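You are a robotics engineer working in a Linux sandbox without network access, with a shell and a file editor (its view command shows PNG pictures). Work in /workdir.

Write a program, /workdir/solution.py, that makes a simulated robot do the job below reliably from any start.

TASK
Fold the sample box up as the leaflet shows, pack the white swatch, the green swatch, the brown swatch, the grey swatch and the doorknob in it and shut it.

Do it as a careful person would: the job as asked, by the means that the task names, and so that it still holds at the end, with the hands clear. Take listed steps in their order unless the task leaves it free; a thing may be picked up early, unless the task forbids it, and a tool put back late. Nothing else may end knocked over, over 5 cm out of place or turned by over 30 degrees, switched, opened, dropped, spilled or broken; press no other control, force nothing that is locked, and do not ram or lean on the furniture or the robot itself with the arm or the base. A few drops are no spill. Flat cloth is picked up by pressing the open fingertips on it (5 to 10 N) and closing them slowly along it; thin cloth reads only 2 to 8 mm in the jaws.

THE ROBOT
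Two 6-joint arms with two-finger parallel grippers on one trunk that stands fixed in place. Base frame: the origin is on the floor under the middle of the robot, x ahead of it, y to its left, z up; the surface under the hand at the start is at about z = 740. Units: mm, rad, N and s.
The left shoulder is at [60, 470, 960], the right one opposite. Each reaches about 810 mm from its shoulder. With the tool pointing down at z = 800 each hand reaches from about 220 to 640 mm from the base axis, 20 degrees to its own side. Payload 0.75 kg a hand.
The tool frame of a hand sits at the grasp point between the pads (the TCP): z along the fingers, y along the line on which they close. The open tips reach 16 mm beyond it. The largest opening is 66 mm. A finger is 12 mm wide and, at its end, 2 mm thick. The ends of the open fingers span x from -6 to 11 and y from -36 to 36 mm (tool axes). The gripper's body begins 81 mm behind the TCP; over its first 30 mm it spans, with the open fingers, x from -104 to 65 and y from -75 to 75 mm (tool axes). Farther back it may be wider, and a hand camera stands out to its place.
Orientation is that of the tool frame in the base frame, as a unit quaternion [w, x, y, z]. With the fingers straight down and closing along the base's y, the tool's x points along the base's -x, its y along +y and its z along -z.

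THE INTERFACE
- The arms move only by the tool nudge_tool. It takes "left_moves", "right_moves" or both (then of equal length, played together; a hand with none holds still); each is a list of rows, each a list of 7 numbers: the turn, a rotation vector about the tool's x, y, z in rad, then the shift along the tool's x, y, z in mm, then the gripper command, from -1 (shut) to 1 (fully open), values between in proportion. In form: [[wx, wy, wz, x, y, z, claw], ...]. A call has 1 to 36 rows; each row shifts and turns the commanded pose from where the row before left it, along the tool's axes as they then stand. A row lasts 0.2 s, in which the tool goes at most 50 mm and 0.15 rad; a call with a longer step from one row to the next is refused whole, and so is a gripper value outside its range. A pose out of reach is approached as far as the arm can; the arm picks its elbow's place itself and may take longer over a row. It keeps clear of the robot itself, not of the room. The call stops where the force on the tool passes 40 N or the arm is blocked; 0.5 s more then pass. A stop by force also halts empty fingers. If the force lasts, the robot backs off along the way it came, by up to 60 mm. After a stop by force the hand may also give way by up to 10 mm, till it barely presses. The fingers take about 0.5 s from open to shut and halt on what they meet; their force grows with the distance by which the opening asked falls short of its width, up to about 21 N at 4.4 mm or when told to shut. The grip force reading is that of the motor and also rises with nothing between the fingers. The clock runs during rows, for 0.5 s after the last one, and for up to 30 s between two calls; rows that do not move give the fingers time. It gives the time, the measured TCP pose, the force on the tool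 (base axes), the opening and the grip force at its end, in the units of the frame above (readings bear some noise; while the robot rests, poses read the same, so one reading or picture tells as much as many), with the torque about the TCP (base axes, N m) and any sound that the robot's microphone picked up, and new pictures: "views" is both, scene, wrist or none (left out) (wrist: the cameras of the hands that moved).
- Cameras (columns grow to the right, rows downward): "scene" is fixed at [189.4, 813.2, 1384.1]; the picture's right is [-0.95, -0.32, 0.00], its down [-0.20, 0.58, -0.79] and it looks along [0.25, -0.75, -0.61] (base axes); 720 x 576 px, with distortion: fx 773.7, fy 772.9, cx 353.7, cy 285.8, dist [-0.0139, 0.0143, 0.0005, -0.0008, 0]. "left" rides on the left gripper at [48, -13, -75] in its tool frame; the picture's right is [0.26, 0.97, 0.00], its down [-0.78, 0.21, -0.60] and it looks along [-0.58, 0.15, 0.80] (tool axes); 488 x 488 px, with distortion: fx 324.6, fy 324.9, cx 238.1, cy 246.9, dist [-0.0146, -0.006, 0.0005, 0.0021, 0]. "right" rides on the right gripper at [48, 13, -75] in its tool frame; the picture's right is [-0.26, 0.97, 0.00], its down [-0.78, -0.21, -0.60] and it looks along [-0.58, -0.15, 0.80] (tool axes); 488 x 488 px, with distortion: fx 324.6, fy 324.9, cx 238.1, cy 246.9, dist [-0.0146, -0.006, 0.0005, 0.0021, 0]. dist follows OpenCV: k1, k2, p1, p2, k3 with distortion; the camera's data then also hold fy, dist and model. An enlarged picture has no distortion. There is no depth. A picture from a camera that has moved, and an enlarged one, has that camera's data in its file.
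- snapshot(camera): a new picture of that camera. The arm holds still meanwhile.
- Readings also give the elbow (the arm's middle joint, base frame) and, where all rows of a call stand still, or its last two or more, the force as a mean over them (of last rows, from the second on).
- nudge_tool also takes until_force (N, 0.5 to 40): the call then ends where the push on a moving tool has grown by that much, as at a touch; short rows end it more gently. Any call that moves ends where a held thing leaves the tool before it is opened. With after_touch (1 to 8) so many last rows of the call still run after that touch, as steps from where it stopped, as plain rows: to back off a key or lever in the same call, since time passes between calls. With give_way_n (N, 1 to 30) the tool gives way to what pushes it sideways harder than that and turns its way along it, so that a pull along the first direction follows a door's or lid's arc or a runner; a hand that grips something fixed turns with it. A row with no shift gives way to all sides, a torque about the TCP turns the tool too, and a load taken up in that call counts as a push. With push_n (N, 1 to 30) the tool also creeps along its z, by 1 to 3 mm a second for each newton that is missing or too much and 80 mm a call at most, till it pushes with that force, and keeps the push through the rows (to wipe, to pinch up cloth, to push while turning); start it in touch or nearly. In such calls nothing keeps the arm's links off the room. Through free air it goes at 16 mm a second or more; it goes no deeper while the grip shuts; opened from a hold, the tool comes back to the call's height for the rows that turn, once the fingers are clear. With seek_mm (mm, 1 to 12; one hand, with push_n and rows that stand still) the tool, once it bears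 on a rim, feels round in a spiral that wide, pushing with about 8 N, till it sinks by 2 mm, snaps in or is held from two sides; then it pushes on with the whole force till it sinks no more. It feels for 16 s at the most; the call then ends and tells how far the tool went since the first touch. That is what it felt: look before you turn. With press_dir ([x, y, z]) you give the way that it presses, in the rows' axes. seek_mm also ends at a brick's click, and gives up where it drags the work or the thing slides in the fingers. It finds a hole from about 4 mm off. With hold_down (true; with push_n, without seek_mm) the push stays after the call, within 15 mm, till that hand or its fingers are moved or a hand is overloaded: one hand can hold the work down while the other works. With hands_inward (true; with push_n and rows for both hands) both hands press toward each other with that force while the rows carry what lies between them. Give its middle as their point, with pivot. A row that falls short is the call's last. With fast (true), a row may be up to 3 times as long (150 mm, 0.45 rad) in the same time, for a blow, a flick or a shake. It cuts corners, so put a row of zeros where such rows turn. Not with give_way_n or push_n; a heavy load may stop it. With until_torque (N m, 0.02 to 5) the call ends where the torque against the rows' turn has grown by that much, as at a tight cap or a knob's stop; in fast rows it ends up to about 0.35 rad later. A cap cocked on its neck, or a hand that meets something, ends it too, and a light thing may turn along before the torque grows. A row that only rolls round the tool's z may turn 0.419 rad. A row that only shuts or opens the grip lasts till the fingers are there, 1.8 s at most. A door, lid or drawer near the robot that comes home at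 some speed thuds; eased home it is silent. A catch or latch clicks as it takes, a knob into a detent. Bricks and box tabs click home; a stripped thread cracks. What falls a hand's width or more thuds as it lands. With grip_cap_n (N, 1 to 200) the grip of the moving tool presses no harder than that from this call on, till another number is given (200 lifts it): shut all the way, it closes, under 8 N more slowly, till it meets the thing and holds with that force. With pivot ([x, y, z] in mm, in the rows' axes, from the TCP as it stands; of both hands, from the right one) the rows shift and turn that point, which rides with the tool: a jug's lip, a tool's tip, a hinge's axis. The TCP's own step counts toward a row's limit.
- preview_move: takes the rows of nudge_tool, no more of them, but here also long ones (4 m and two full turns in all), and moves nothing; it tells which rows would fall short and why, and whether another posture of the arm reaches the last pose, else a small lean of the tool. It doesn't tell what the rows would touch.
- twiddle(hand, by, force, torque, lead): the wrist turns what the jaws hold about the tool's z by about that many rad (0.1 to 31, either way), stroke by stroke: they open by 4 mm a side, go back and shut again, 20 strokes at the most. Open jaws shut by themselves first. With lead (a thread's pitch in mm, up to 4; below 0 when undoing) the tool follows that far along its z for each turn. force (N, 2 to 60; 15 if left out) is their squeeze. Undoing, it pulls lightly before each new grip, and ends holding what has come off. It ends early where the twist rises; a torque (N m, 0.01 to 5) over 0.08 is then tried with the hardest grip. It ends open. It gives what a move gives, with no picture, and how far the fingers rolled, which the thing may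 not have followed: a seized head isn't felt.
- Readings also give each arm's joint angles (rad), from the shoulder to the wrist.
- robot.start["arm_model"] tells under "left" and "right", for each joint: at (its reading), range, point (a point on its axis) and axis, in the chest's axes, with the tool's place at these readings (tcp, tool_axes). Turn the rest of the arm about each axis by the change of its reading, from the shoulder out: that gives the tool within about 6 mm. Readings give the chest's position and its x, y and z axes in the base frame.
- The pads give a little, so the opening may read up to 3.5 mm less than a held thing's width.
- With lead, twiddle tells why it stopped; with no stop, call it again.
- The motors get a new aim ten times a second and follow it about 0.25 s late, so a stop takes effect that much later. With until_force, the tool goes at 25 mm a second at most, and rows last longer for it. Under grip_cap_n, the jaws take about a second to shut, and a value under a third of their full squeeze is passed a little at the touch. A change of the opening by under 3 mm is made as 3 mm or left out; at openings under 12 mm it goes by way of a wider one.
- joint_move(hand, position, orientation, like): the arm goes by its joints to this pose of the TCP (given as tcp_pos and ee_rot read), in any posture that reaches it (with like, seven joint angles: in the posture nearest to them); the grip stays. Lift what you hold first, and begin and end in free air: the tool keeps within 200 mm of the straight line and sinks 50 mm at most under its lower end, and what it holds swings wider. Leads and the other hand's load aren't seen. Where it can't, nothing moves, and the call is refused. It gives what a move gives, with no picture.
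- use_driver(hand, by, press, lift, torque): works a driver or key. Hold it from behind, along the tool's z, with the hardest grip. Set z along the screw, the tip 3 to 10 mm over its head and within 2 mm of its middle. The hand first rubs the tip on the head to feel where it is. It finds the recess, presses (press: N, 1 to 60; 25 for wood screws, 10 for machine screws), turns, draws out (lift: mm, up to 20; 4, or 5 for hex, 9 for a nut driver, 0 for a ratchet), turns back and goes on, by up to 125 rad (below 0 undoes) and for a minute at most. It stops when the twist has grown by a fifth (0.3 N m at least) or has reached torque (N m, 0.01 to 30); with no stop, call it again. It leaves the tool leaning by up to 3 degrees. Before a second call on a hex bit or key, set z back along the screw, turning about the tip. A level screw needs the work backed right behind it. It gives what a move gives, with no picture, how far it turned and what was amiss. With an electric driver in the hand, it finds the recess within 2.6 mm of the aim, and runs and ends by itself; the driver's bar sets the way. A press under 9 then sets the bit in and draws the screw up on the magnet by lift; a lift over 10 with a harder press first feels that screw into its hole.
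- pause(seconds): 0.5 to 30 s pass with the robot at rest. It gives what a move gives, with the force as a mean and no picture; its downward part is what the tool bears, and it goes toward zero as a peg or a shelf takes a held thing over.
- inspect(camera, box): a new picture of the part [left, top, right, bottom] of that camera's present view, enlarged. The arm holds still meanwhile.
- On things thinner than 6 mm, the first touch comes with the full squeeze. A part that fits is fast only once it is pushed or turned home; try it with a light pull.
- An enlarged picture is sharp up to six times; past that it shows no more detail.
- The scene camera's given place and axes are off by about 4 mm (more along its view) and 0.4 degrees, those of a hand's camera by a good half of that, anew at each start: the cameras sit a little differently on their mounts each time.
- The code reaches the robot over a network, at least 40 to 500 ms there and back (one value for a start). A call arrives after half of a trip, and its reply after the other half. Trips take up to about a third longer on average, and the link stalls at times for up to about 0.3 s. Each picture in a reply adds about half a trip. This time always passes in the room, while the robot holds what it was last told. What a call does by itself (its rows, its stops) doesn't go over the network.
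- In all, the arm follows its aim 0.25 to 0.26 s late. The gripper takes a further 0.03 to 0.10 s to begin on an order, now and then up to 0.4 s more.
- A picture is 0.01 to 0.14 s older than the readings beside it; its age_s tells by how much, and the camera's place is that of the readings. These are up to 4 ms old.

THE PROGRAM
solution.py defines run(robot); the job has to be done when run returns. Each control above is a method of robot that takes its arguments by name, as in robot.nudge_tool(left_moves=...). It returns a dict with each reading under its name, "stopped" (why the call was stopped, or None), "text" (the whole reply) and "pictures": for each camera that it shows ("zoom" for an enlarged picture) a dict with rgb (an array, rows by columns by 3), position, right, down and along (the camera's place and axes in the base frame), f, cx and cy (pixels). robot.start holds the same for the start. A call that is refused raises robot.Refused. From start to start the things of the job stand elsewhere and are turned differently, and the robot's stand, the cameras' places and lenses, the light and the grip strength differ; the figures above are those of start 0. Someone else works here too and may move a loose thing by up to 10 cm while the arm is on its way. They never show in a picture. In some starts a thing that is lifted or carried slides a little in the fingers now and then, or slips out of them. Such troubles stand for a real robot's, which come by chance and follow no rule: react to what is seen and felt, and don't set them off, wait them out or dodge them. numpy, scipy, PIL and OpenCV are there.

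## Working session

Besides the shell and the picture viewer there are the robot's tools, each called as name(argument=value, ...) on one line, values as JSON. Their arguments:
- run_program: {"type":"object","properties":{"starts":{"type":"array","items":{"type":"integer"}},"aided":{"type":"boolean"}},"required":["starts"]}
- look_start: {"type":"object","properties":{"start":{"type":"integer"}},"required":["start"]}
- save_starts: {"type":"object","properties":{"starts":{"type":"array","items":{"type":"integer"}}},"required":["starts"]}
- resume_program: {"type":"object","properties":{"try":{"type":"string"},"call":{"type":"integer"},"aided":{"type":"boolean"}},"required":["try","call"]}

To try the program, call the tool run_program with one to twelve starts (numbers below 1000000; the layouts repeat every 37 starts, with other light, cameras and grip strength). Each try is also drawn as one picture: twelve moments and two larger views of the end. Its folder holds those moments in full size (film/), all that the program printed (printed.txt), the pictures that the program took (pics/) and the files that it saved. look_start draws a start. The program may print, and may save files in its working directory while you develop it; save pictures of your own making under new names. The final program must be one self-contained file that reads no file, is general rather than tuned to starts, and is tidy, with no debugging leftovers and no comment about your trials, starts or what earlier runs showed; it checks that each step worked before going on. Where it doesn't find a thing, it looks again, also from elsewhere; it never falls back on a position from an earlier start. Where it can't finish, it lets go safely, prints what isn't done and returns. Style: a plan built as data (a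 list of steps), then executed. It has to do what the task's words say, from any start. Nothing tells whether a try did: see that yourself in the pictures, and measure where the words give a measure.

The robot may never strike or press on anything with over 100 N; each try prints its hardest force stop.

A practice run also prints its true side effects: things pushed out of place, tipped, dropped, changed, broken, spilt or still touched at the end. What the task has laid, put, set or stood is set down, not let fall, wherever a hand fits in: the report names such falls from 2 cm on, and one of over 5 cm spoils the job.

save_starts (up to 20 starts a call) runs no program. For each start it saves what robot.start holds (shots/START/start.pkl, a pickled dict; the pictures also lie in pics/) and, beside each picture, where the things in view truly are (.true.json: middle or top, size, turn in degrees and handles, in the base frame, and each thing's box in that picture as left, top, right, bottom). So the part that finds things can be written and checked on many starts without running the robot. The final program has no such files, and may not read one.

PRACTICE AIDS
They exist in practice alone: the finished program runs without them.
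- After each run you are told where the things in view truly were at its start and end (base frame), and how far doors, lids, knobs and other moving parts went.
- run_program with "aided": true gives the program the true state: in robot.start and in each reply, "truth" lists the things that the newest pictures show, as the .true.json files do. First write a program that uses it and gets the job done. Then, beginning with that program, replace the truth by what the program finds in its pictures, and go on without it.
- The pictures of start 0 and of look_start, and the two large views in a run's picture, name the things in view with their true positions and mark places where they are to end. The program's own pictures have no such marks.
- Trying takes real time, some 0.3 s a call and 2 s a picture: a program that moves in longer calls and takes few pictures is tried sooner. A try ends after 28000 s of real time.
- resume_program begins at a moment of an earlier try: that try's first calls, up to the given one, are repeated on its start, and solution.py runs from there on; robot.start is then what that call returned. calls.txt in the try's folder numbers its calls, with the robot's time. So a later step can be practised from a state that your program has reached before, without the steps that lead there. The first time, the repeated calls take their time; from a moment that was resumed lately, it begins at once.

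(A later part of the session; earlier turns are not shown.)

```bash
cd /workdir; cat src/a_geometry.py src/b_box.py src/c_arm.py
```

```text
"""Folds the sample box, packs the four swatches and the doorknob in it and shuts it.

The job is the list PLAN at the end of this file. Every step looks at the box before it acts and
checks its result; a step that fails lets go, finds the box again and is repeated.

Box frame: origin under the middle of the floor, u away from the robot, v towards the front wall.
Lengths are in mm, forces in N, fold angles and leans in degrees, joint angles in rad.
"""
import itertools
import re
from collections import namedtuple
from contextlib import suppress
from dataclasses import dataclass, replace

import cv2
import numpy as np
from scipy.spatial.distance import cdist
from scipy.spatial.transform import Rotation

DEG = np.pi / 180
TABLE = 740.0
DOWN = np.array([0.0, 0.0, -1.0])
HANDS = ('left', 'right')
OTHER = {'left': 'right', 'right': 'left'}


class Trouble(Exception):
    """A step did not work out."""


# ---------------------------------------------------------------------------- geometry

def rot_x(angle):
    c, s = np.cos(angle), np.sin(angle)
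    return np.array([[1.0, 0, 0], [0, c, -s], [0, s, c]])


def rot_y(angle):
    c, s = np.cos(angle), np.sin(angle)
    return np.array([[c, 0, s], [0, 1.0, 0], [-s, 0, c]])


def rot_z(angle):
    c, s = np.cos(angle), np.sin(angle)
    return np.array([[c, -s, 0], [s, c, 0], [0, 0, 1.0]])


def rot(vector):
    return cv2.Rodrigues(np.asarray(vector, float))[0]


def rotvec(matrix):
    return Rotation.from_matrix(matrix).as_rotvec()


def norm(vector):
    return np.linalg.norm(vector, axis=-1)


def unit(vector):
    return np.asarray(vector, float) / norm(vector)


def turned(degrees):
    """The complex factor that turns a point y + iz of a cross-section."""
    return np.exp(1j * DEG * degrees)


def wrap(angle, period=2 * np.pi):
    return (angle + period / 2) % period - period / 2


def pose(axes=np.eye(3), at=(0, 0, 0)):
    frame = np.eye(4)
    frame[:3, :3], frame[:3, 3] = axes, at
    return frame


def inverse(frame):
    return pose(frame[:3, :3].T, -frame[:3, :3].T @ frame[:3, 3])


def place(frame, points):
    return np.asarray(points, float) @ frame[:3, :3].T + frame[:3, 3]


def from_twist(twist):
    return pose(rot(twist[:3]), twist[3:6])


def twist(start, end):
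    """The turn and the shift from one frame to another, in the first one's axes."""
    step = inverse(start) @ end
    return np.r_[rotvec(step[:3, :3]), step[:3, 3]]


def between(start, end, part):
    return start @ from_twist(twist(start, end) * part)


def moved(frame, shift):
    return pose(frame[:3, :3], frame[:3, 3] + shift)


def raised(frame, height):
    return moved(frame, [0, 0, height])


def backed(frame, distance):
    return moved(frame, -distance * frame[:3, 2])


def aim(z, x):
    """Axes with this z, and with their x as near to the given one as can be."""
    z = unit(z)
    x = unit(x - z * np.dot(x, z))
    return np.column_stack([x, np.cross(z, x), z])


def on_table(spot):
    """The frame of something that lies at (x, y, yaw)."""
    return pose(rot_z(spot[2]), [spot[0], spot[1], TABLE])


def grid(low, high, step):
    """Spots (x, y, 0) that cover a rectangle."""
    x, y = np.meshgrid(*[np.arange(lo, hi + 1, step) for lo, hi in zip(low, high)])
    return np.c_[x.ravel(), y.ravel(), np.zeros(x.size)]


# ---------------------------------------------------------------------------- the box

CARD = 3.0
Panel = namedtuple('Panel', 'parent outward crease outline')


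def blank_panels():
    """The blank's panels: what each hangs on, where its crease runs, and its outline when flat."""
    def both_sides(half):
        return np.vstack([half, np.array(half[::-1]) * [-1, 1]])

    tabs = [(42, 199.6), (44, 202.7), (74, 202.7), (76, 199.6)]
    panels = {
        'floor': Panel(None, None, 0, both_sides([(106.5, 91.5), (106.5, -91.5)])),
        'front': Panel('floor', (0, 1), 91.5, both_sides([(107.5, 142.7), (107.5, 91.5)])),
        'top': Panel('front', (0, 1), 142.7, both_sides([(103.8, 149.5), (103.8, 142.7)])),
        'inner': Panel('top', (0, 1), 149.5, both_sides(tabs + [(100.8, 199.6), (103.5, 149.5)])),
        'back': Panel('floor', (0, -1), 91.5, both_sides([(107.5, -91.5), (107.5, -142.6)])),
        'lid': Panel('back', (0, -1), 142.6, both_sides([(102, -142.6), (102, -315.3)])),
        'tuck': Panel('lid', (0, -1), 315.3, both_sides([(96, -315.3), (85, -358)])),
    }
    side = np.array([(106.5, 88.2), (157.5, 88.2), (157.5, -88.2), (106.5, -88.2)])
    front_ear = np.array([(109.7, 88.2), (109.7, 149.3), (145.6, 149.3), (155.5, 129.5), (155.5, 88.2)])
    back_ear = np.array([(109.7, -88.2), (109.7, -147), (146, -147), (155.5, -127), (155.5, -88.2)])
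    wing = np.array([(102, -147), (110, -149.5), (122.7, -158.3), (135.3, -176.2), (144.5, -195),
                     (144.5, -293), (102, -308)])
    for name, sign in (('near', -1), ('far', 1)):
        panels[f'{name} side'] = Panel('floor', (sign, 0), 106.5, side * [sign, 1])
        panels[f'{name} front ear'] = Panel(f'{name} side', (0, 1), 88.2, front_ear * [sign, 1])
        panels[f'{name} back ear'] = Panel(f'{name} side', (0, -1), 88.2, back_ear * [sign, 1])
        panels[f'{name} wing'] = Panel('lid', (sign, 0), 102, wing * [sign, 1])
    return panels


def hinge_frame(panel):
    """x runs along the crease, y out along the flat flap, z off its inner face."""
    y = np.array([*panel.outward, 0.0])
    axes = np.column_stack([np.cross(y, [0, 0, 1]), y, [0, 0, 1]])
    return pose(axes, y * panel.crease + [0, 0, CARD / 2])


def inside(outline, point):
    return cv2.pointPolygonTest(outline.astype('f4'), tuple(map(float, point)), True)


def face_points(outline, spacing=14):
    """A grid of points that covers a panel."""
    axes = [np.linspace(lo + 1, hi - 1, int((hi - lo) / spacing) + 2)
            for lo, hi in zip(outline.min(0), outline.max(0))]
    return np.array([(*p, CARD / 2) for p in itertools.product(*axes) if inside(outline, p) > -2])


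def edge_points(name, spacing=6):
    """Rows of (u, v, direction u, direction v, tolerance) along a panel's edges."""
    outline, rows = PANELS[name].outline, []
    for start, end in zip(outline, np.roll(outline, -1, 0)):
        length, along = norm(end - start), unit(end - start)
        count = int((length - 4) / spacing)
        for k in range(count):
            point = start + along * (2 + (k + 0.5) * (length - 4) / count)
            creased = any(inside(p.outline, point) > -0.5 for n, p in PANELS.items() if n != name)
            rows.append([*point, *along, 1.2 if creased else 0.4])
    return np.array(rows)


def hangs_on(name, flap):
    return name is not None and (name == flap or hangs_on(PANELS[name].parent, flap))


PANELS = blank_panels()
HINGES = {name: hinge_frame(panel) for name, panel in PANELS.items() if panel.parent}
FACES = {name: face_points(panel.outline) for name, panel in PANELS.items()}
EDGES = {name: edge_points(name) for name in PANELS}
LINEAGE = np.array([[hangs_on(name, flap) for flap in HINGES] for name in PANELS])


@dataclass
class Box:
    """The box at a spot (x, y, yaw), with the angle of each fold."""
    spot: np.ndarray
    folds: dict

    @property
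    def frame(self):
        return on_table(self.spot)

    def folded(self, folds):
        return Box(self.spot, {**self.folds, **folds})

    def crease(self, name):
        """The frame of a flap's crease, with y along the flap as it would lie unfolded."""
        return self.panel(PANELS[name].parent) @ HINGES[name]

    def flap(self, name):
        """The frame of a flap's crease, with y along the flap as it stands."""
        return self.crease(name) @ pose(rot_x(self.folds.get(name, 0) * DEG))

    def panel(self, name):
        """The frame that takes a panel's points on the flat blank to where they are now."""
        return self.frame if name == 'floor' else self.flap(name) @ inverse(HINGES[name])

    def points(self, skip=()):
        return np.vstack([place(self.panel(n), face) for n, face in FACES.items() if n not in skip])


# ---------------------------------------------------------------------------- the arms

SHOULDER = {'left': np.array([60.0, 470, 960]), 'right': np.array([60.0, -470, 960])}
JOINT_SIGN = {'left': np.array([-1, 1, 1, -1, 1, -1.0]), 'right': np.ones(6)}
JOINT_MIN = np.array([-3.054, -1.815, 0.035, -3.054, -1.8326, -3.054])
JOINT_MAX = np.array([3.054, 1.2217, 3.1067, 3.054, 2.199, 3.054])
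JOINT_STIFFNESS = np.array([110e3, 280e3, 300e3, 80e3, 80e3, 20e3])
UPPER_ARM, FOREARM, HAND_LENGTH, ELBOW_BEND = 305.86, 300.0, 199.74, 0.196
TIP, TIP_CENTRE = 15.5, 3.7
OPEN = 66.0
FINGER = np.array([(-31, 6, -53), (-3, 0, TIP), (9, 0, TIP), (23, 6, -52), (23, 25, -52),
                   (20, 23, -35), (9, 3, TIP), (-3, 3, TIP), (-24, 23, -35), (-31, 25, -53)])
FINGERTIP = np.array([(-5.1, 0.6, 0.5), (-1.3, -0.2, 16), (8.8, -0.1, 16), (13.2, 5.5, -1)])


def chain(hand, q):
    """The tool's frame, and a point and the axis of each joint."""
    base = rot_z(q[0])
    shoulder = SHOULDER[hand]
    elbow = shoulder + base @ rot_y(q[1] + ELBOW_BEND)[:, 2] * UPPER_ARM
    fore = base @ rot_y(q[1] + q[2])
    wrist = elbow + fore[:, 2] * FOREARM
    rolled = fore @ rot_z(q[3])
    axes = rolled @ rot_y(q[4]) @ rot_z(q[5])
    return (pose(axes, wrist + axes[:, 2] * HAND_LENGTH),
            np.array([shoulder, shoulder, elbow, wrist, wrist, wrist]),
            np.array([base[:, 2], base[:, 1], base[:, 1], fore[:, 2], rolled[:, 1], axes[:, 2]]))


def forward(hand, q):
    return chain(hand, q)[0]


def jacobian(hand, q):
    tool, points, axes = chain(hand, q)
    return np.vstack([np.cross(axes, tool[:3, 3] - points).T, axes.T])


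def solve_joints(hand, tool):
    """The joint angles, elbow up and wrist bent down, that give a tool frame; None if out of reach."""
    wrist = tool[:3, 3] - tool[:3, 2] * HAND_LENGTH - SHOULDER[hand]
    span = norm(wrist)
    if span > UPPER_ARM + FOREARM - 0.5:
        return None
    heading, slope = np.arctan2(wrist[1], wrist[0]), np.arctan2(norm(wrist[:2]), wrist[2])
    upper = slope - np.arccos((UPPER_ARM ** 2 + span ** 2 - FOREARM ** 2) / (2 * UPPER_ARM * span))
    fore = slope + np.arccos((FOREARM ** 2 + span ** 2 - UPPER_ARM ** 2) / (2 * FOREARM * span))
    rest = (rot_z(heading) @ rot_y(fore)).T @ tool[:3, :3]
    return np.array([heading, upper - ELBOW_BEND, fore - upper + ELBOW_BEND,
                     np.arctan2(rest[1, 2], rest[0, 2]), np.arccos(np.clip(rest[2, 2], -1, 1)),
                     np.arctan2(rest[2, 1], -rest[2, 0])])


def droop(hand, q):
    """How far each joint hangs under the arm's weight, and the friction that this load adds."""
    tool, points, axes = chain(hand, q)
    upper, fore = unit(points[2] - points[1]), unit(points[3] - points[2])
    upper_x, fore_x = np.cross(axes[1], upper), np.cross(axes[4], fore)
    x, z = tool[:3, 0], tool[:3, 2]
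    levers = np.array([
        0 * z, -1.155 * upper - 0.294 * upper_x - 0.413 * fore - 0.076 * fore_x - 0.2 * z - 0.037 * x,
        -0.255 * fore + 0.216 * fore_x - 0.071 * z + 0.196 * x, -0.424 * z + 0.06 * x,
        -0.084 * z - 0.039 * x, -0.257 * x])
    friction = 1.188 * (np.cross(0.5 * upper + 0.3 * fore, axes[1])[2] - 0.6)
    return np.cross(levers, axes)[:, 2] * DEG, np.array([0, friction, 0, 0, 0, 0]) * DEG


def read_tool(reply, hand):
    w, x, y, z = reply[f'{hand}_ee_rot']
    return pose(Rotation.from_quat([x, y, z, w]).as_matrix(), reply[f'{hand}_tcp_pos'])


def read_joints(reply, hand):
    """The joint readings, refined by the more finely read tool pose."""
    q = np.delete(np.array(reply[f'{hand}_joint angles']), 2) * JOINT_SIGN[hand]
    read, model = read_tool(reply, hand), forward(hand, q)
    miss = np.r_[read[:3, 3] - model[:3, 3], rotvec(read[:3, :3] @ model[:3, :3].T)]
    weight = np.array([0.015] * 3 + [1] * 3)
    system = np.vstack([jacobian(hand, q) * weight[:, None], np.eye(6)])
    return q + np.linalg.lstsq(system, np.r_[miss * weight, np.zeros(6)], rcond=None)[0]


def camera_frame(picture):
    return pose(np.column_stack([picture[k] for k in ('right', 'down', 'along')]), picture['position'])


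@dataclass
class Way:
    """A waypoint: the tool's true frame, the opening, and the force that the hand leans with.

    A frame or an opening of None stays as it is. It takes steps of at most `step`, `rows` at least.
    """
    tool: np.ndarray = None
    width: float = None
    force: np.ndarray = (0, 0, 0)
    step: float = None
    rows: int = 1


class Arm:
    """One soft arm: turns true tool frames into rows, allowing for its errors, droop and friction.

    `error` holds the joints' offsets and gains, the shift of the base, and the turn and shift of
    the camera on its mount. Pictures refine it; `learn` refines the friction from the readings.
    """
    SPREAD = np.r_[np.array([2, 1.2, 1.2, 4, 2, 4]) * DEG, [0.004] * 6, [1.0] * 3,
                   [0.2 * DEG] * 3, [1.7, 1.7, 3.0]]
    BIAS_SPREAD = np.array([0.09, 0.09, 0.14, 0.18, 0.16, 0.2]) * DEG
    PIVOT = np.array([380, 0, 850.0])

    def __init__(self, hand, reply, error):
        self.hand, self.error = hand, error
        self.middle = np.array([0.9 * JOINT_SIGN[hand][0], 0.4, 1.6, 0, 1.1, 0])
        self.mount = inverse(read_tool(reply, hand)) @ camera_frame(reply['pictures'][hand])
        self.q = read_joints(reply, hand)
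        self.target, self.leaning, self.sent = self.q.copy(), self.q.copy(), self.q.copy()
        self.command = forward(hand, self.q + droop(hand, self.q)[0])
        self.width, self.force = OPEN, np.zeros(3)
        self.play = np.array([0.29, 0.79, 0.46, 0.14, 0.11, 0.31]) * DEG
        self.lead, self.bias = np.zeros(6), np.zeros(6)
        play_spread = np.array([0.05, 0.08, 0.06, 0.04, 0.03, 0.06]) * DEG
        self.doubt = np.diag(np.r_[[3.0] * 3, [0.4 * DEG] * 3, play_spread, self.BIAS_SPREAD] ** 2)

    def tool(self, q=None, error=None):
        """The true tool frame at these joint readings."""
        q, error = self.q if q is None else q, self.error if error is None else error
        return moved(forward(self.hand, q + error[:6] + error[6:12] * (q - self.middle)), error[12:15])

    def camera(self, q, error):
        return self.tool(q, error) @ self.mount @ from_twist(error[15:])

    def goal(self):
        return self.tool(self.target)

    def joints(self, tool):
        """The joint readings at which the tool truly has this frame; None if there are none."""
        q = solve_joints(self.hand, moved(tool, -self.error[12:15]))
        if q is None:
            return None
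        q = (q - self.error[:6] + self.error[6:12] * self.middle) / (1 + self.error[6:12])
        return q if (q > JOINT_MIN + 0.01).all() and (q < JOINT_MAX - 0.01).all() else None

    def reaches(self, tool):
        return self.joints(tool) is not None

    def schedule(self, ways, step):
        """One (joints, opening, force) for each row on the way through the waypoints."""
        plan, last, q = [], Way(self.goal(), self.width, self.force), self.target
        for way in ways:
            way = replace(way, tool=last.tool if way.tool is None else way.tool,
                          width=last.width if way.width is None else way.width,
                          force=np.array(way.force, float))
            span, size = twist(last.tool, way.tool), way.step or step
            count = max(way.rows, norm(span[3:]) / size, norm(span[:3]) / min(0.115, size / 100))
            for part in np.linspace(0, 1, int(np.ceil(count)) + 1)[1:]:
                before, q = q, self.joints(last.tool @ from_twist(span * part))
                if q is None or np.abs(q - before).max() > 1.2:
                    raise Trouble(f'the {self.hand} arm cannot follow its path')
                plan.append((q, last.width + (way.width - last.width) * part,
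                             last.force + (way.force - last.force) * part))
            last = way
        return plan

    def rows_to(self, q, width, force):
        """Rows that aim past the joints' droop and friction, and lean on the tips with the force."""
        self.target, self.width, self.force = q, width, force
        wrench = np.r_[force, np.cross(forward(self.hand, q)[:3, 2] * TIP, force)]
        q = q + jacobian(self.hand, q).T @ wrench / JOINT_STIFFNESS
        self.lead = np.clip(self.lead + (q - self.leaning) / (0.04 * DEG), -1, 1)
        self.leaning = q
        sag, friction = droop(self.hand, q)
        share = np.interp(norm(force), [5, 18], [1, 0.5])
        self.sent = q + sag + (self.play + friction) * self.lead * share + self.bias
        start, self.command = self.command, forward(self.hand, self.sent)
        span = twist(start, self.command)
        count = int(max(norm(span[:3]) / 0.145, norm(span[3:]) / 48)) + 1
        stages = [start @ from_twist(span * part) for part in np.linspace(0, 1, count + 1)]
        claw = float(np.clip(2 * width / OPEN - 1, -1, 1))
        return [[*map(float, twist(a, b)), claw] for a, b in zip(stages, stages[1:])]

    def set_off(self):
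        """Joints that rest short of their aim have to be led that way."""
        short = self.leaning - self.q
        self.lead = np.clip(self.lead + short * (np.abs(short) > 0.1 * DEG) / (0.04 * DEG), -1, 1)

    def stopped(self, commanded, load):
        """A stop has put the commanded pose about where the arm was; the load that it reads tells more."""
        self.command, self.leaning, self.lead = forward(self.hand, commanded), self.q.copy(), np.zeros(6)
        self.doubt[:6, :6] += np.diag([4.0] * 3 + [0.6 * DEG] * 3) ** 2
        by_joint = -0.78 * np.linalg.solve(jacobian(self.hand, self.q).T, np.diag(JOINT_STIFFNESS))[2:3]
        strain = commanded - self.q - droop(self.hand, self.q)[0] - self.bias
        self.correct(np.c_[-by_joint @ self.by_offset(), np.zeros((1, 12))], load - by_joint @ strain, 2.5)

    def by_offset(self):
        """How far the joints stay behind for an offset of the true command from the assumed one."""
        offset, weight = np.eye(6), np.array([1, 1, 1, 200, 200, 200])[:, None]
        offset[:3, 3:] = np.cross(np.eye(3), self.command[:3, 3] - self.PIVOT).T
        return -np.linalg.pinv(jacobian(self.hand, self.q) * weight, 1e-2) @ (offset * weight)

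    def correct(self, model, miss, noise):
        """Kalman step on the command's offset, the joints' play and a local bias."""
        gain = self.doubt @ model.T @ np.linalg.inv(model @ self.doubt @ model.T + np.eye(len(miss)) * noise ** 2)
        change = gain @ miss
        self.doubt = self.doubt - gain @ model @ self.doubt
        turn = rot(change[3:6])
        self.command = pose(turn, self.PIVOT + change[:3] - turn @ self.PIVOT) @ self.command
        self.play, self.bias = self.play + change[6:12], self.bias + change[12:]

    def learn(self, before, free):
        """Learns from where the joints have come to rest after a move through free air."""
        keep = np.exp(-norm(self.q - before) / 0.7)
        fade = np.r_[np.ones(12), [keep] * 6]
        drift = np.r_[np.array([0.3] * 3 + [0.04 * DEG] * 3) ** 2 * (1 - keep), np.zeros(6),
                      self.BIAS_SPREAD ** 2 * (1 - keep ** 2)]
        self.bias = self.bias * keep
        self.doubt = self.doubt * np.outer(fade, fade) + np.diag(drift)
        slid = (np.abs(self.lead) > 0.99) & ((self.q - before) * self.lead > 0.25 * DEG)
        if free and slid.any():
            sag, friction = droop(self.hand, self.q)
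            miss = self.sent - self.q - sag - (self.play + friction) * self.lead - self.bias
            self.correct(np.c_[self.by_offset(), np.diag(self.lead), np.eye(6)][slid], miss[slid], 0.08 * DEG)
```

```bash
cd /workdir; cat src/d_sight.py src/d_things.py
```

```text
# ---------------------------------------------------------------------------- seeing the box

class Shot:
    """A picture without its distortion, with the joint readings of the arm that took it."""

    def __init__(self, name, picture, q=None):
        self.name, self.q, self.given = name, q, camera_frame(picture)
        self.focal = np.array([picture['f'], picture.get('fy', picture['f'])])
        self.centre = np.array([picture['cx'], picture['cy']])
        lens = np.vstack([np.c_[np.diag(self.focal), self.centre], [0, 0, 1]])
        rgb = np.asarray(picture['rgb'])
        maps = cv2.initUndistortRectifyMap(lens, np.array(picture.get('dist', [0.0] * 5), float), None,
                                           lens, rgb.shape[1::-1], cv2.CV_32FC1)
        self.rgb = cv2.remap(rgb.astype('f4'), *maps, cv2.INTER_LINEAR, borderMode=cv2.BORDER_REPLICATE)
        soft = cv2.GaussianBlur(self.rgb, (0, 0), 0.8)
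        self.redness = (soft[..., 0] - soft[..., 1]) / (soft.sum(-1) + 20)

    def pixels(self, seen):
        """Where points, given in the camera's frame, lie in the picture."""
        return seen[..., :2] / np.maximum(seen[..., 2:], 1) * self.focal + self.centre

    def slopes(self, blur=1.0):
        """The gradients, to the right and downward, of the colours' logarithms with their hue stressed."""
        soft = np.log(cv2.GaussianBlur(self.rgb, (0, 0), blur) + 8)
        soft = 3 * soft - 2 * soft.mean(2, keepdims=True)
        return cv2.Sobel(soft, cv2.CV_32F, 1, 0) / 8, cv2.Sobel(soft, cv2.CV_32F, 0, 1) / 8


def sample(image, pixels, outside=np.nan):
    if not pixels.size:
        return np.zeros(pixels.shape[:-1] + image.shape[2:])
    rows = pixels.reshape(len(pixels), -1, 2).astype('f4')
    values = cv2.remap(image, rows, None, cv2.INTER_LINEAR, borderValue=[outside] * 3)
    return values.reshape(pixels.shape[:-1] + image.shape[2:])


def contrast(shot, slopes, points, directions):
    """How each colour changes across edges, given in the camera's frame."""
    pixels = shot.pixels(points)
    along = shot.pixels(points + directions) - pixels
    along /= norm(along)[..., None] + 1e-9
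    return sample(slopes[0], pixels, 0) * along[..., 1:] - sample(slopes[1], pixels, 0) * along[..., :1]


def climb(score, centre, spans, rounds=3, count=7):
    """The best place of a score on ever finer grids, and the score there."""
    grid = np.array(list(itertools.product(np.linspace(-1, 1, count), repeat=len(spans)))) * spans
    for _ in range(rounds):
        scores = score(centre + grid)
        centre, grid = centre + grid[scores.argmax()], grid * 2.4 / (count - 1)
    return centre, scores.max()


def clip_near(polygon, depth=15):
    """The part of a polygon that lies in front of the camera."""
    kept = []
    for a, b in zip(polygon, np.roll(polygon, -1, 0)):
        if a[2] >= depth:
            kept.append(a)
        if (a[2] - depth) * (b[2] - depth) < 0:
            kept.append(a + (b - a) * (depth - a[2]) / (b[2] - a[2]))
    return np.array(kept)


def outline_of(box, shot, camera):
    """The box's mask in a picture, and points on its outline with their outward normals there."""
    mask, parts = np.zeros(shot.redness.shape, 'u1'), []
    for index, (name, panel) in enumerate(PANELS.items()):
        frame = inverse(camera) @ box.panel(name)
        for height in (0, CARD):
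            face = place(frame, np.c_[panel.outline, np.full(len(panel.outline), height)])
            face = face if face[:, 2].min() > 15 else clip_near(face)
            if len(face):
                cv2.fillPoly(mask, [np.round(shot.pixels(face) * 8).astype('i4')], 1, shift=3)
        edges = EDGES[name]
        parts.append(np.c_[edges[:, :2] @ frame[:3, :2].T + frame[:3, 3], edges[:, 2:4] @ frame[:3, :2].T,
                           np.tile([*frame[:3, 2] * CARD, index], (len(edges), 1)), edges[:, 4]])
    rows = np.vstack(parts)
    rows = rows[rows[:, 2] > 30]
    along = shot.pixels(rows[:, :3] + rows[:, 3:6]) - shot.pixels(rows[:, :3])
    normal = along[:, ::-1] * [-1, 1] / (norm(along)[:, None] + 1e-9)
    rows, normal = np.vstack([rows, rows]), np.vstack([normal, -normal])
    inner, outer = rows[:, :3], rows[:, :3] + rows[:, 6:9]
    farther = ((shot.pixels(outer) - shot.pixels(inner)) * normal).sum(1) > 0
    points = np.where(farther[:, None], outer, inner)
    beyond = shot.pixels(points)[:, None] + normal[:, None] * np.array([2, 4, 6.5])[:, None]
    bare = (sample(mask.astype('f4'), beyond) < 0.3).all(1)
    bare &= np.tile(norm(along) * inner[:len(along), 2] > 0.15 * shot.focal[0], 2)
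    return mask > 0, points[bare], normal[bare], rows[bare, 9].astype(int), rows[bare, 10]


def find_edges(cardness, pixels, normal, reach):
    """How far along each normal the card gives way to the table; NaN where it does not."""
    steps = np.arange(-np.ceil(reach.max()) - 6, np.ceil(reach.max()) + 6.01, 0.5)
    values = sample(cardness, pixels[:, None] + normal[:, None] * steps[:, None])

    def at(offset):
        return values[:, 12 + offset:values.shape[1] - 12 + offset]

    steps = steps[12:-12]
    drop = np.nan_to_num(at(-2) - at(2))
    fits = (at(-5) + at(-8) + at(-11) > 1.1) & (at(5) + at(8) + at(11) < -1.1)
    score = drop * (fits & (np.abs(steps) <= reach[:, None]))
    best = np.argmax(score * (1 - 0.4 * np.abs(steps) / reach[:, None]), 1)
    near = np.clip(best[:, None] + np.arange(-3, 4), 0, len(steps) - 1)
    weight = np.take_along_axis(drop, near, 1)
    weight = np.maximum(weight - 0.5 * weight.max(1, keepdims=True), 0) + 1e-9
    found = score[np.arange(len(best)), best] > 0.35
    return np.where(found, (steps[near] * weight).sum(1) / weight.sum(1), np.nan)


def edge_slopes(box, shot, camera, points, normal, owners):
    """How each outline point moves along its normal with the camera, the box's spot and each fold."""
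    lens = normal * shot.focal / points[:, 2:]
    slope = np.c_[lens, -(lens * points[:, :2]).sum(1) / points[:, 2]]
    pull, where = slope @ camera[:3, :3].T, place(camera, points)
    creases = np.array([box.crease(name) for name in HINGES])
    swing = np.cross(where[:, None] - creases[:, :3, 3], pull[:, None])
    return np.c_[np.cross(slope, points), -slope, pull[:, :2],
                 np.cross(where - box.frame[:3, 3], pull)[:, 2],
                 (swing * creases[:, :3, 0]).sum(2) * LINEAGE[owners] * DEG]


Fit = namedtuple('Fit', 'guess change doubt cover matched wrong mask')


class Belief:
    """A Gaussian estimate of the arms' and the scene camera's errors, the box's spot and its folds.

    Each picture refines all of them together, from the outline of the card against the table.
    """
    SLOT = {'left': slice(0, 21), 'right': slice(21, 42), 'scene': slice(42, 48)}
    SPOT = slice(48, 51)
    FOLD = {name: 51 + k for k, name in enumerate(HINGES)}
    SPREAD = np.r_[Arm.SPREAD, Arm.SPREAD, [0.4 * DEG] * 3, 4, 4, 7, 60, 60, 20 * DEG, [0.2] * len(HINGES)]
    SHAKE = np.r_[[0.07 * DEG] * 3, [0.35] * 3, np.zeros(3 + len(HINGES))]

    def __init__(self, reply):
        self.mean = np.zeros(len(self.SPREAD))
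        self.mean[self.SPOT] = 420, 50, 0
        self.doubt = np.diag(self.SPREAD ** 2)
        self.arms = {hand: Arm(hand, reply, self.mean[self.SLOT[hand]]) for hand in HANDS}
        self.grey, self.gauged = {}, False

    def box(self, change=None):
        state = self.mean[self.SPOT.start:] + (0 if change is None else change)
        return Box(state[:3], dict(zip(HINGES, state[3:])))

    def camera(self, shot, change=0):
        error = self.mean[self.SLOT[shot.name]] + change
        if shot.name == 'scene':
            return shot.given @ from_twist(error)
        return self.arms[shot.name].camera(shot.q, error)

    def cardness(self, shot):
        """1 for card, -1 for table and 0 for what is grey."""
        return (shot.redness - self.grey[shot.name]) / 0.037

    def balance(self, shot):
        """Finds a camera's colour cast from a picture that shows both the card and the table."""
        seen = place(inverse(self.camera(shot)), grid((260, -450), (600, 450), 8) + [0, 0, TABLE])
        hues, greys = sample(shot.redness, shot.pixels(seen[seen[:, 2] > 30])), np.arange(-0.15, 0.15, 0.001)
        table, card = (np.nansum(np.exp(-((hues - greys[:, None] - side) / 0.012) ** 2), 1) for side in (-0.04, 0.04))
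        self.grey[shot.name] = greys[np.argmax(table * card)]

    def expect(self, name, angle, spread):
        index = self.FOLD[name]
        self.mean[index], self.doubt[index], self.doubt[:, index] = angle, 0, 0
        self.doubt[index, index] = spread ** 2

    def spread(self, index):
        return np.sqrt(self.doubt[index, index])

    def forget(self):
        self.doubt = np.diag(self.SPREAD ** 2)

    def loosen(self, shift, turn, fold=1.2):
        """The box may have slid and turned this much, and its raised flaps have moved."""
        bent = np.abs(self.mean[self.SPOT.stop:]) > 3
        self.doubt += np.diag(np.r_[np.zeros(self.SPOT.start), shift, shift, turn * DEG, bent * fold] ** 2)

    def search(self, shot, shift, turn):
        """The change of the box's spot, within these bounds, with which it covers the most card."""
        box, to_camera = self.box(), inverse(self.camera(shot))
        points = place(inverse(box.frame), box.points())[::2]
        votes = cv2.GaussianBlur(np.nan_to_num(np.clip(self.cardness(shot), -1, 1)), (0, 0), 2)
        best = np.zeros(3)
        for step, turn_step in ((14, 5 * DEG), (4, 1.5 * DEG)):
            line = np.arange(-np.ceil(shift / step), np.ceil(shift / step) + 1) * step
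            shifts = best[:2] + np.array(list(itertools.product(line, line)))
            count, trials = np.ceil(turn * DEG / turn_step), []
            for yaw in best[2] + np.arange(-count, count + 1) * turn_step:
                seen = place(to_camera @ on_table(box.spot + [0, 0, yaw]), points)
                seen = seen + (shifts @ to_camera[:3, :2].T)[:, None]
                depth = np.maximum(seen[..., 2], 60)
                score = (sample(votes, shot.pixels(seen), 0) / depth ** 2).sum(1)
                trials.append((score.max(), *shifts[score.argmax()], yaw))
            best, shift, turn = np.array(max(trials)[1:]), step, turn_step / DEG
        return best

    def sensitivity(self, shot):
        """How the state moves what a picture depends on: its camera, the box's spot and the folds."""
        slot, camera = self.SLOT[shot.name], self.camera(shot)
        matrix = np.eye(len(self.mean))[self.SPOT.start - 6:]
        matrix[:6] = 0
        matrix[:6, slot] = np.transpose([twist(camera, self.camera(shot, 1e-5 * nudge)) / 1e-5
                                         for nudge in np.eye(slot.stop - slot.start)])
        return matrix

    def fit(self, shot, prior, guess, spot):
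        """Gauss-Newton fit of the box's outline to a picture, for a guessed change of the folds."""
        cardness, inverse_prior, doubt = self.cardness(shot), np.linalg.inv(prior), prior
        change, offset = np.r_[np.zeros(6), spot, 0 * guess], np.r_[np.zeros(3), guess]
        for widest in (40, 30, 22, 15, 10, 7, 5, 4, 3):
            camera, box = self.camera(shot) @ from_twist(change), self.box(change[6:] + offset)
            mask, points, normal, owners, tolerance = outline_of(box, shot, camera)
            if len(points) < 8:
                return Fit(guess, change, prior, -np.inf, 0, 0, mask)
            slopes = edge_slopes(box, shot, camera, points, normal, owners)
            noise = np.hypot(0.7, tolerance * shot.focal[0] / points[:, 2])
            reach = np.clip(3 * np.sqrt(((slopes @ prior) * slopes).sum(1)), 3, widest) + noise
            miss = find_edges(cardness, shot.pixels(points), normal, reach)
            found, miss, step = np.isfinite(miss), np.nan_to_num(miss), np.zeros(len(change))
            for _ in range(4):
                scale = np.maximum(reach / 4, noise)
                weight = found / (1 + ((miss - slopes @ step) / scale) ** 2) / (1.5 * scale) ** 2
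                doubt = np.linalg.inv(slopes.T @ (slopes * weight[:, None]) + inverse_prior)
                step = doubt @ (slopes.T @ (weight * miss) - inverse_prior @ change)
            change = change + step
        matched = found & (np.abs(miss - slopes @ step) < 2 * noise)
        across = shot.pixels(points)[:, None] + normal[:, None] * (noise[:, None, None] + 3) * [[-1], [1]]
        sides = sample(cardness, across)
        wrong = ~matched & ((sides < -0.5).all(1) | (sides > 0.5).all(1))
        cover = np.nansum(np.clip(cardness[mask], -1, 1)) - 60 * change @ inverse_prior @ change
        return Fit(guess, change, doubt, cover - 400 * guess.any(), matched.sum(), wrong.sum(), mask)

    def see(self, shot, guesses=(), search=None):
        """Takes in a picture if the box's outline fits it. True if it does, None if too little shows.

        `guesses` are other sets of fold angles that may hold; `search` is a (shift, turn) within
        which the box is looked for first.
        """
        matrix = self.sensitivity(shot)
        prior = matrix @ self.doubt @ matrix.T + np.diag(self.SHAKE ** 2)
        spots, folds = [np.zeros(3)] + ([self.search(shot, *search)] if search else []), self.box().folds
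        changes = [np.array([guess.get(name, now) - now for name, now in folds.items()]) for guess in ({}, *guesses)]
        fit = max((self.fit(shot, prior, change, spot) for spot in spots for change in changes),
                  key=lambda fit: fit.cover)
        if fit.matched < max(45 if search else 18, 4 * fit.wrong):
            return False if fit.wrong > 8 else None
        self.mean[self.SPOT.stop:] += fit.guess
        gain = self.doubt @ matrix.T @ np.linalg.inv(prior)
        self.mean += gain @ fit.change
        self.doubt -= gain @ (prior - fit.doubt) @ gain.T
        self.doubt = (self.doubt + self.doubt.T) / 2
        self.learn_colours(shot, fit.mask)
        return True

    def see_fingertips(self, hand, shots):
        """Finds how a hand's camera sits on its mount, from its open fingers in some pictures."""
        to_camera, parts = inverse(self.arms[hand].mount), np.linspace(0.1, 0.9, 8)[:, None, None]
        corners = np.array([place(to_camera, (FINGERTIP + [0, OPEN / 2, 0]) * [1, side, 1]) for side in (-1, 1)])
        starts, edges = corners[:, :-1].reshape(-1, 3), np.diff(corners, axis=1).reshape(-1, 3)
        points, directions = (starts + edges * parts).reshape(-1, 3), np.tile(edges / 15, (len(parts), 1))
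        slopes = [shot.slopes() for shot in shots]

        def score(shifts):
            return sum(np.sqrt(norm(contrast(shot, slope, points - shifts[:, None], directions))).mean(1)
                       for shot, slope in zip(shots, slopes))

        shift = climb(score, np.zeros(3), [6.5, 6.5, 11], count=15)[0]
        matrix, end = np.zeros((3, len(self.mean))), self.SLOT[hand].stop
        matrix[:, end - 6:end] = np.c_[np.cross(np.eye(3), points.mean(0)).T, np.eye(3)]
        gain = self.doubt @ matrix.T @ np.linalg.inv(matrix @ self.doubt @ matrix.T + np.diag([0.1, 0.1, 0.5]))
        self.mean += gain @ (shift - matrix @ self.mean)
        self.doubt -= gain @ matrix @ self.doubt

    def learn_colours(self, shot, mask):
        cardness = self.cardness(shot)
        around = cv2.dilate(mask.astype('u1'), np.ones((41, 41))) > mask
        card, table = shot.redness[mask & (cardness > 0.3)], shot.redness[around & (cardness < -0.3)]
        if min(len(card), len(table)) > 3000:
            middle = (np.median(card) + np.median(table)) / 2
            self.grey[shot.name] += 0.5 * (middle - self.grey[shot.name])



# ---------------------------------------------------------------------------- seeing the things

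KNOB = 'doorknob'
THINGS = ('white swatch', 'green swatch', 'brown swatch', 'grey swatch', KNOB)
SWATCH_SIZE, KNOB_RADIUS, KNOB_WAIST = np.array([75.0, 50, 18]), 16.0, 7.0
LABEL = np.array([(x, y, 18.0) for x in (14, 19, 24, 29) for y in (-19, -14)])
GRAIN_SAMPLES = grid((-28, -16), (28, 16), 4) + [0, 0, 18]
CLEARNESS = dict(zip(THINGS, (0.12, 0.08, 0.11, 0.11, 0.13)))
Thing = namedtuple('Thing', 'name spot score in_box')


def ring(radius, count):
    turns = np.arange(count) * 2 * np.pi / count
    return np.c_[np.cos(turns), np.sin(turns), np.zeros(count)] * radius


def swatch_rim(margin=0):
    """Points along the four sides of a swatch's top, as (side, point, xyz)."""
    corners = np.array([(1, 1, 2), (-1, 1, 2), (-1, -1, 2), (1, -1, 2)]) * (SWATCH_SIZE / 2 + [margin, margin, 0])
    parts = np.linspace(0.12, 0.88, 8)[:, None]
    return np.array([a + (b - a) * parts for a, b in zip(corners, np.roll(corners, -1, 0))])


def knob_rim(margin=0):
    return ring(KNOB_RADIUS + margin, 24).reshape(6, 4, 3) + [0, 0, KNOB_WAIST]


def rim_of(name):
    return knob_rim if name == KNOB else swatch_rim


def footprint(name, spot, margin=0):
    return place(on_table(spot), rim_of(name)(margin).reshape(-1, 3))[:, :2]


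class Sighting:
    """What one picture shows of the things that lie on the table, or on the box's floor."""

    def __init__(self, belief, shot, in_box=False):
        camera, self.box = belief.camera(shot), belief.box()
        self.shot, self.in_box, self.to_camera = shot, in_box, inverse(raised(camera, -CARD * in_box))
        scale = shot.focal[0] / (camera[2, 3] - TABLE)
        self.rough, self.fine = max(2.2, 2.4 * scale), max(0.9, 0.6 * scale)
        self.slopes = {blur: shot.slopes(blur) for blur in (self.rough, self.fine)}
        self.cardness, card = belief.cardness(shot), outline_of(self.box, shot, camera)[0]
        self.oddness = np.abs(self.cardness - 1.1) if in_box else self.cardness + 1
        self.oddness[card != in_box] = np.nan

    def seen(self, spots, points):
        """The points of a shape, laid at each of some spots (x, y, yaw), in the camera's frame."""
        spots = np.atleast_2d(spots)
        turned = (points[..., 0] + 1j * points[..., 1]).ravel() * np.exp(1j * spots[:, 2:])
        heights = np.broadcast_to(points[..., 2].ravel() + TABLE, turned.shape)
        return place(self.to_camera, np.dstack([turned.real + spots[:, :1], turned.imag + spots[:, 1:2], heights]))

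    def under(self, image, spots, points):
        return sample(image, self.shot.pixels(self.seen(spots, points)))

    def sharpness(self, spots, shape, blur):
        """How clearly all sides of a shape stand out at each spot."""
        points = self.seen(spots, shape)
        ahead = self.seen(spots, shape + np.gradient(shape, axis=1) / 10)
        sides = contrast(self.shot, self.slopes[blur], points, ahead - points).reshape(-1, *shape.shape)
        return np.exp(np.log(np.minimum(norm(sides.mean(2)) * blur, 0.25) + 1e-3).mean(1))

    def settle(self, rim, spot, reach=5):
        """The spot, near a given one, at which a rim stands out best, and how clearly it does."""
        spans = [reach, reach, 7 * DEG * (rim is swatch_rim)]
        return climb(lambda trial: self.sharpness(trial, rim(), self.fine), spot, spans, count=4 + 3 * (reach // 5))

    def name_at(self, rim, spot):
        """Tells the things apart by hue and grain; the green one from the table by its label."""
        top = np.vstack([rim(margin) for margin in ((-5, -12, -19) if rim is swatch_rim else (-3, -6, -10))])
        hues = self.under(self.cardness, spot, top)
        if np.isnan(hues).mean() > 0.3:
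            return None
        hue = np.nanmedian(hues)
        if rim is knob_rim:
            return KNOB if hue > 1.5 else None
        if hue < -0.6:
            labels = [self.under(self.cardness, spot, LABEL * [side, side, 1]).mean() for side in (-1, 1)]
            return None if np.max(labels) < hue + 0.5 else 'green swatch'
        light = np.log(self.under(self.shot.rgb, spot, GRAIN_SAMPLES).sum(2) + 8)
        grain = np.nanmedian(np.abs(np.diff(light, 2)))
        return 'brown swatch' if hue > 1.2 else 'grey swatch' if grain > 0.055 else 'white swatch'

    def thing(self, seeds, rim):
        """The thing with this rim that lies in full view near some seeds, or None."""
        turns = np.arange(0, np.pi, 10 * DEG) if rim is swatch_rim else [0]
        spots = np.array([(x, y, turn) for x, y in seeds[:, :2] for turn in turns])
        rough = spots[np.argsort(self.sharpness(spots, rim(), self.rough))[-5:]]
        spot, score = max((self.settle(rim, start) for start in rough), key=lambda found: found[1])
        name, around = self.name_at(rim, spot), self.under(self.oddness, spot, rim(20))
        alone = self.in_box or (around < 0.7).sum() > max(0.7 * np.isfinite(around).sum(), 10)
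        whole = np.isfinite(self.under(self.cardness, spot, rim(1))).mean() > 0.93
        found = name and alone and whole and score > CLEARNESS[name]
        return Thing(name, spot, score, self.in_box) if found else None

    def confirm(self, name, spot):
        """The thing, if it lies about where it is expected; part of it may be hidden."""
        spot, score = self.settle(rim_of(name), spot, 10)
        found = score > 0.7 * CLEARNESS[name] and self.name_at(rim_of(name), spot) == name
        return Thing(name, spot, score, self.in_box) if found else None

    def things(self, low=(195, -690), high=(760, 690)):
        """The clearest thing of each name that lies in full view within these bounds."""
        spots, found = grid(low, high, 5), {}
        odd = (self.under(self.oddness, spots, ring(4, 4) + [0, 0, 15]) > 0.55).sum(1) >= 3
        marks = spots[odd]
        if len(marks) and not self.in_box:
            around = self.under(self.oddness, marks, ring(62, 24))
            marks = marks[((around < 0.55).sum(1) >= 8) & ((around > 0.55).sum(1) <= 11)]
        while len(marks):
            cluster = norm(marks - marks[np.argmax((cdist(marks, marks) < 25).sum(1))]) < 35
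            seeds = spots[cdist(spots, marks[cluster][::2]).min(1) < 22]
            thing = self.thing(seeds, swatch_rim) or self.thing(seeds, knob_rim)
            if thing:
                local = np.abs(place(inverse(on_table(thing.spot)), marks)[:, :2])
                cluster |= (local < np.abs(rim_of(thing.name)(16)).max((0, 1))[:2]).all(1)
                found[thing.name] = max(thing, found.get(thing.name, thing), key=lambda t: t.score)
            marks = marks[~cluster]
        return found
```

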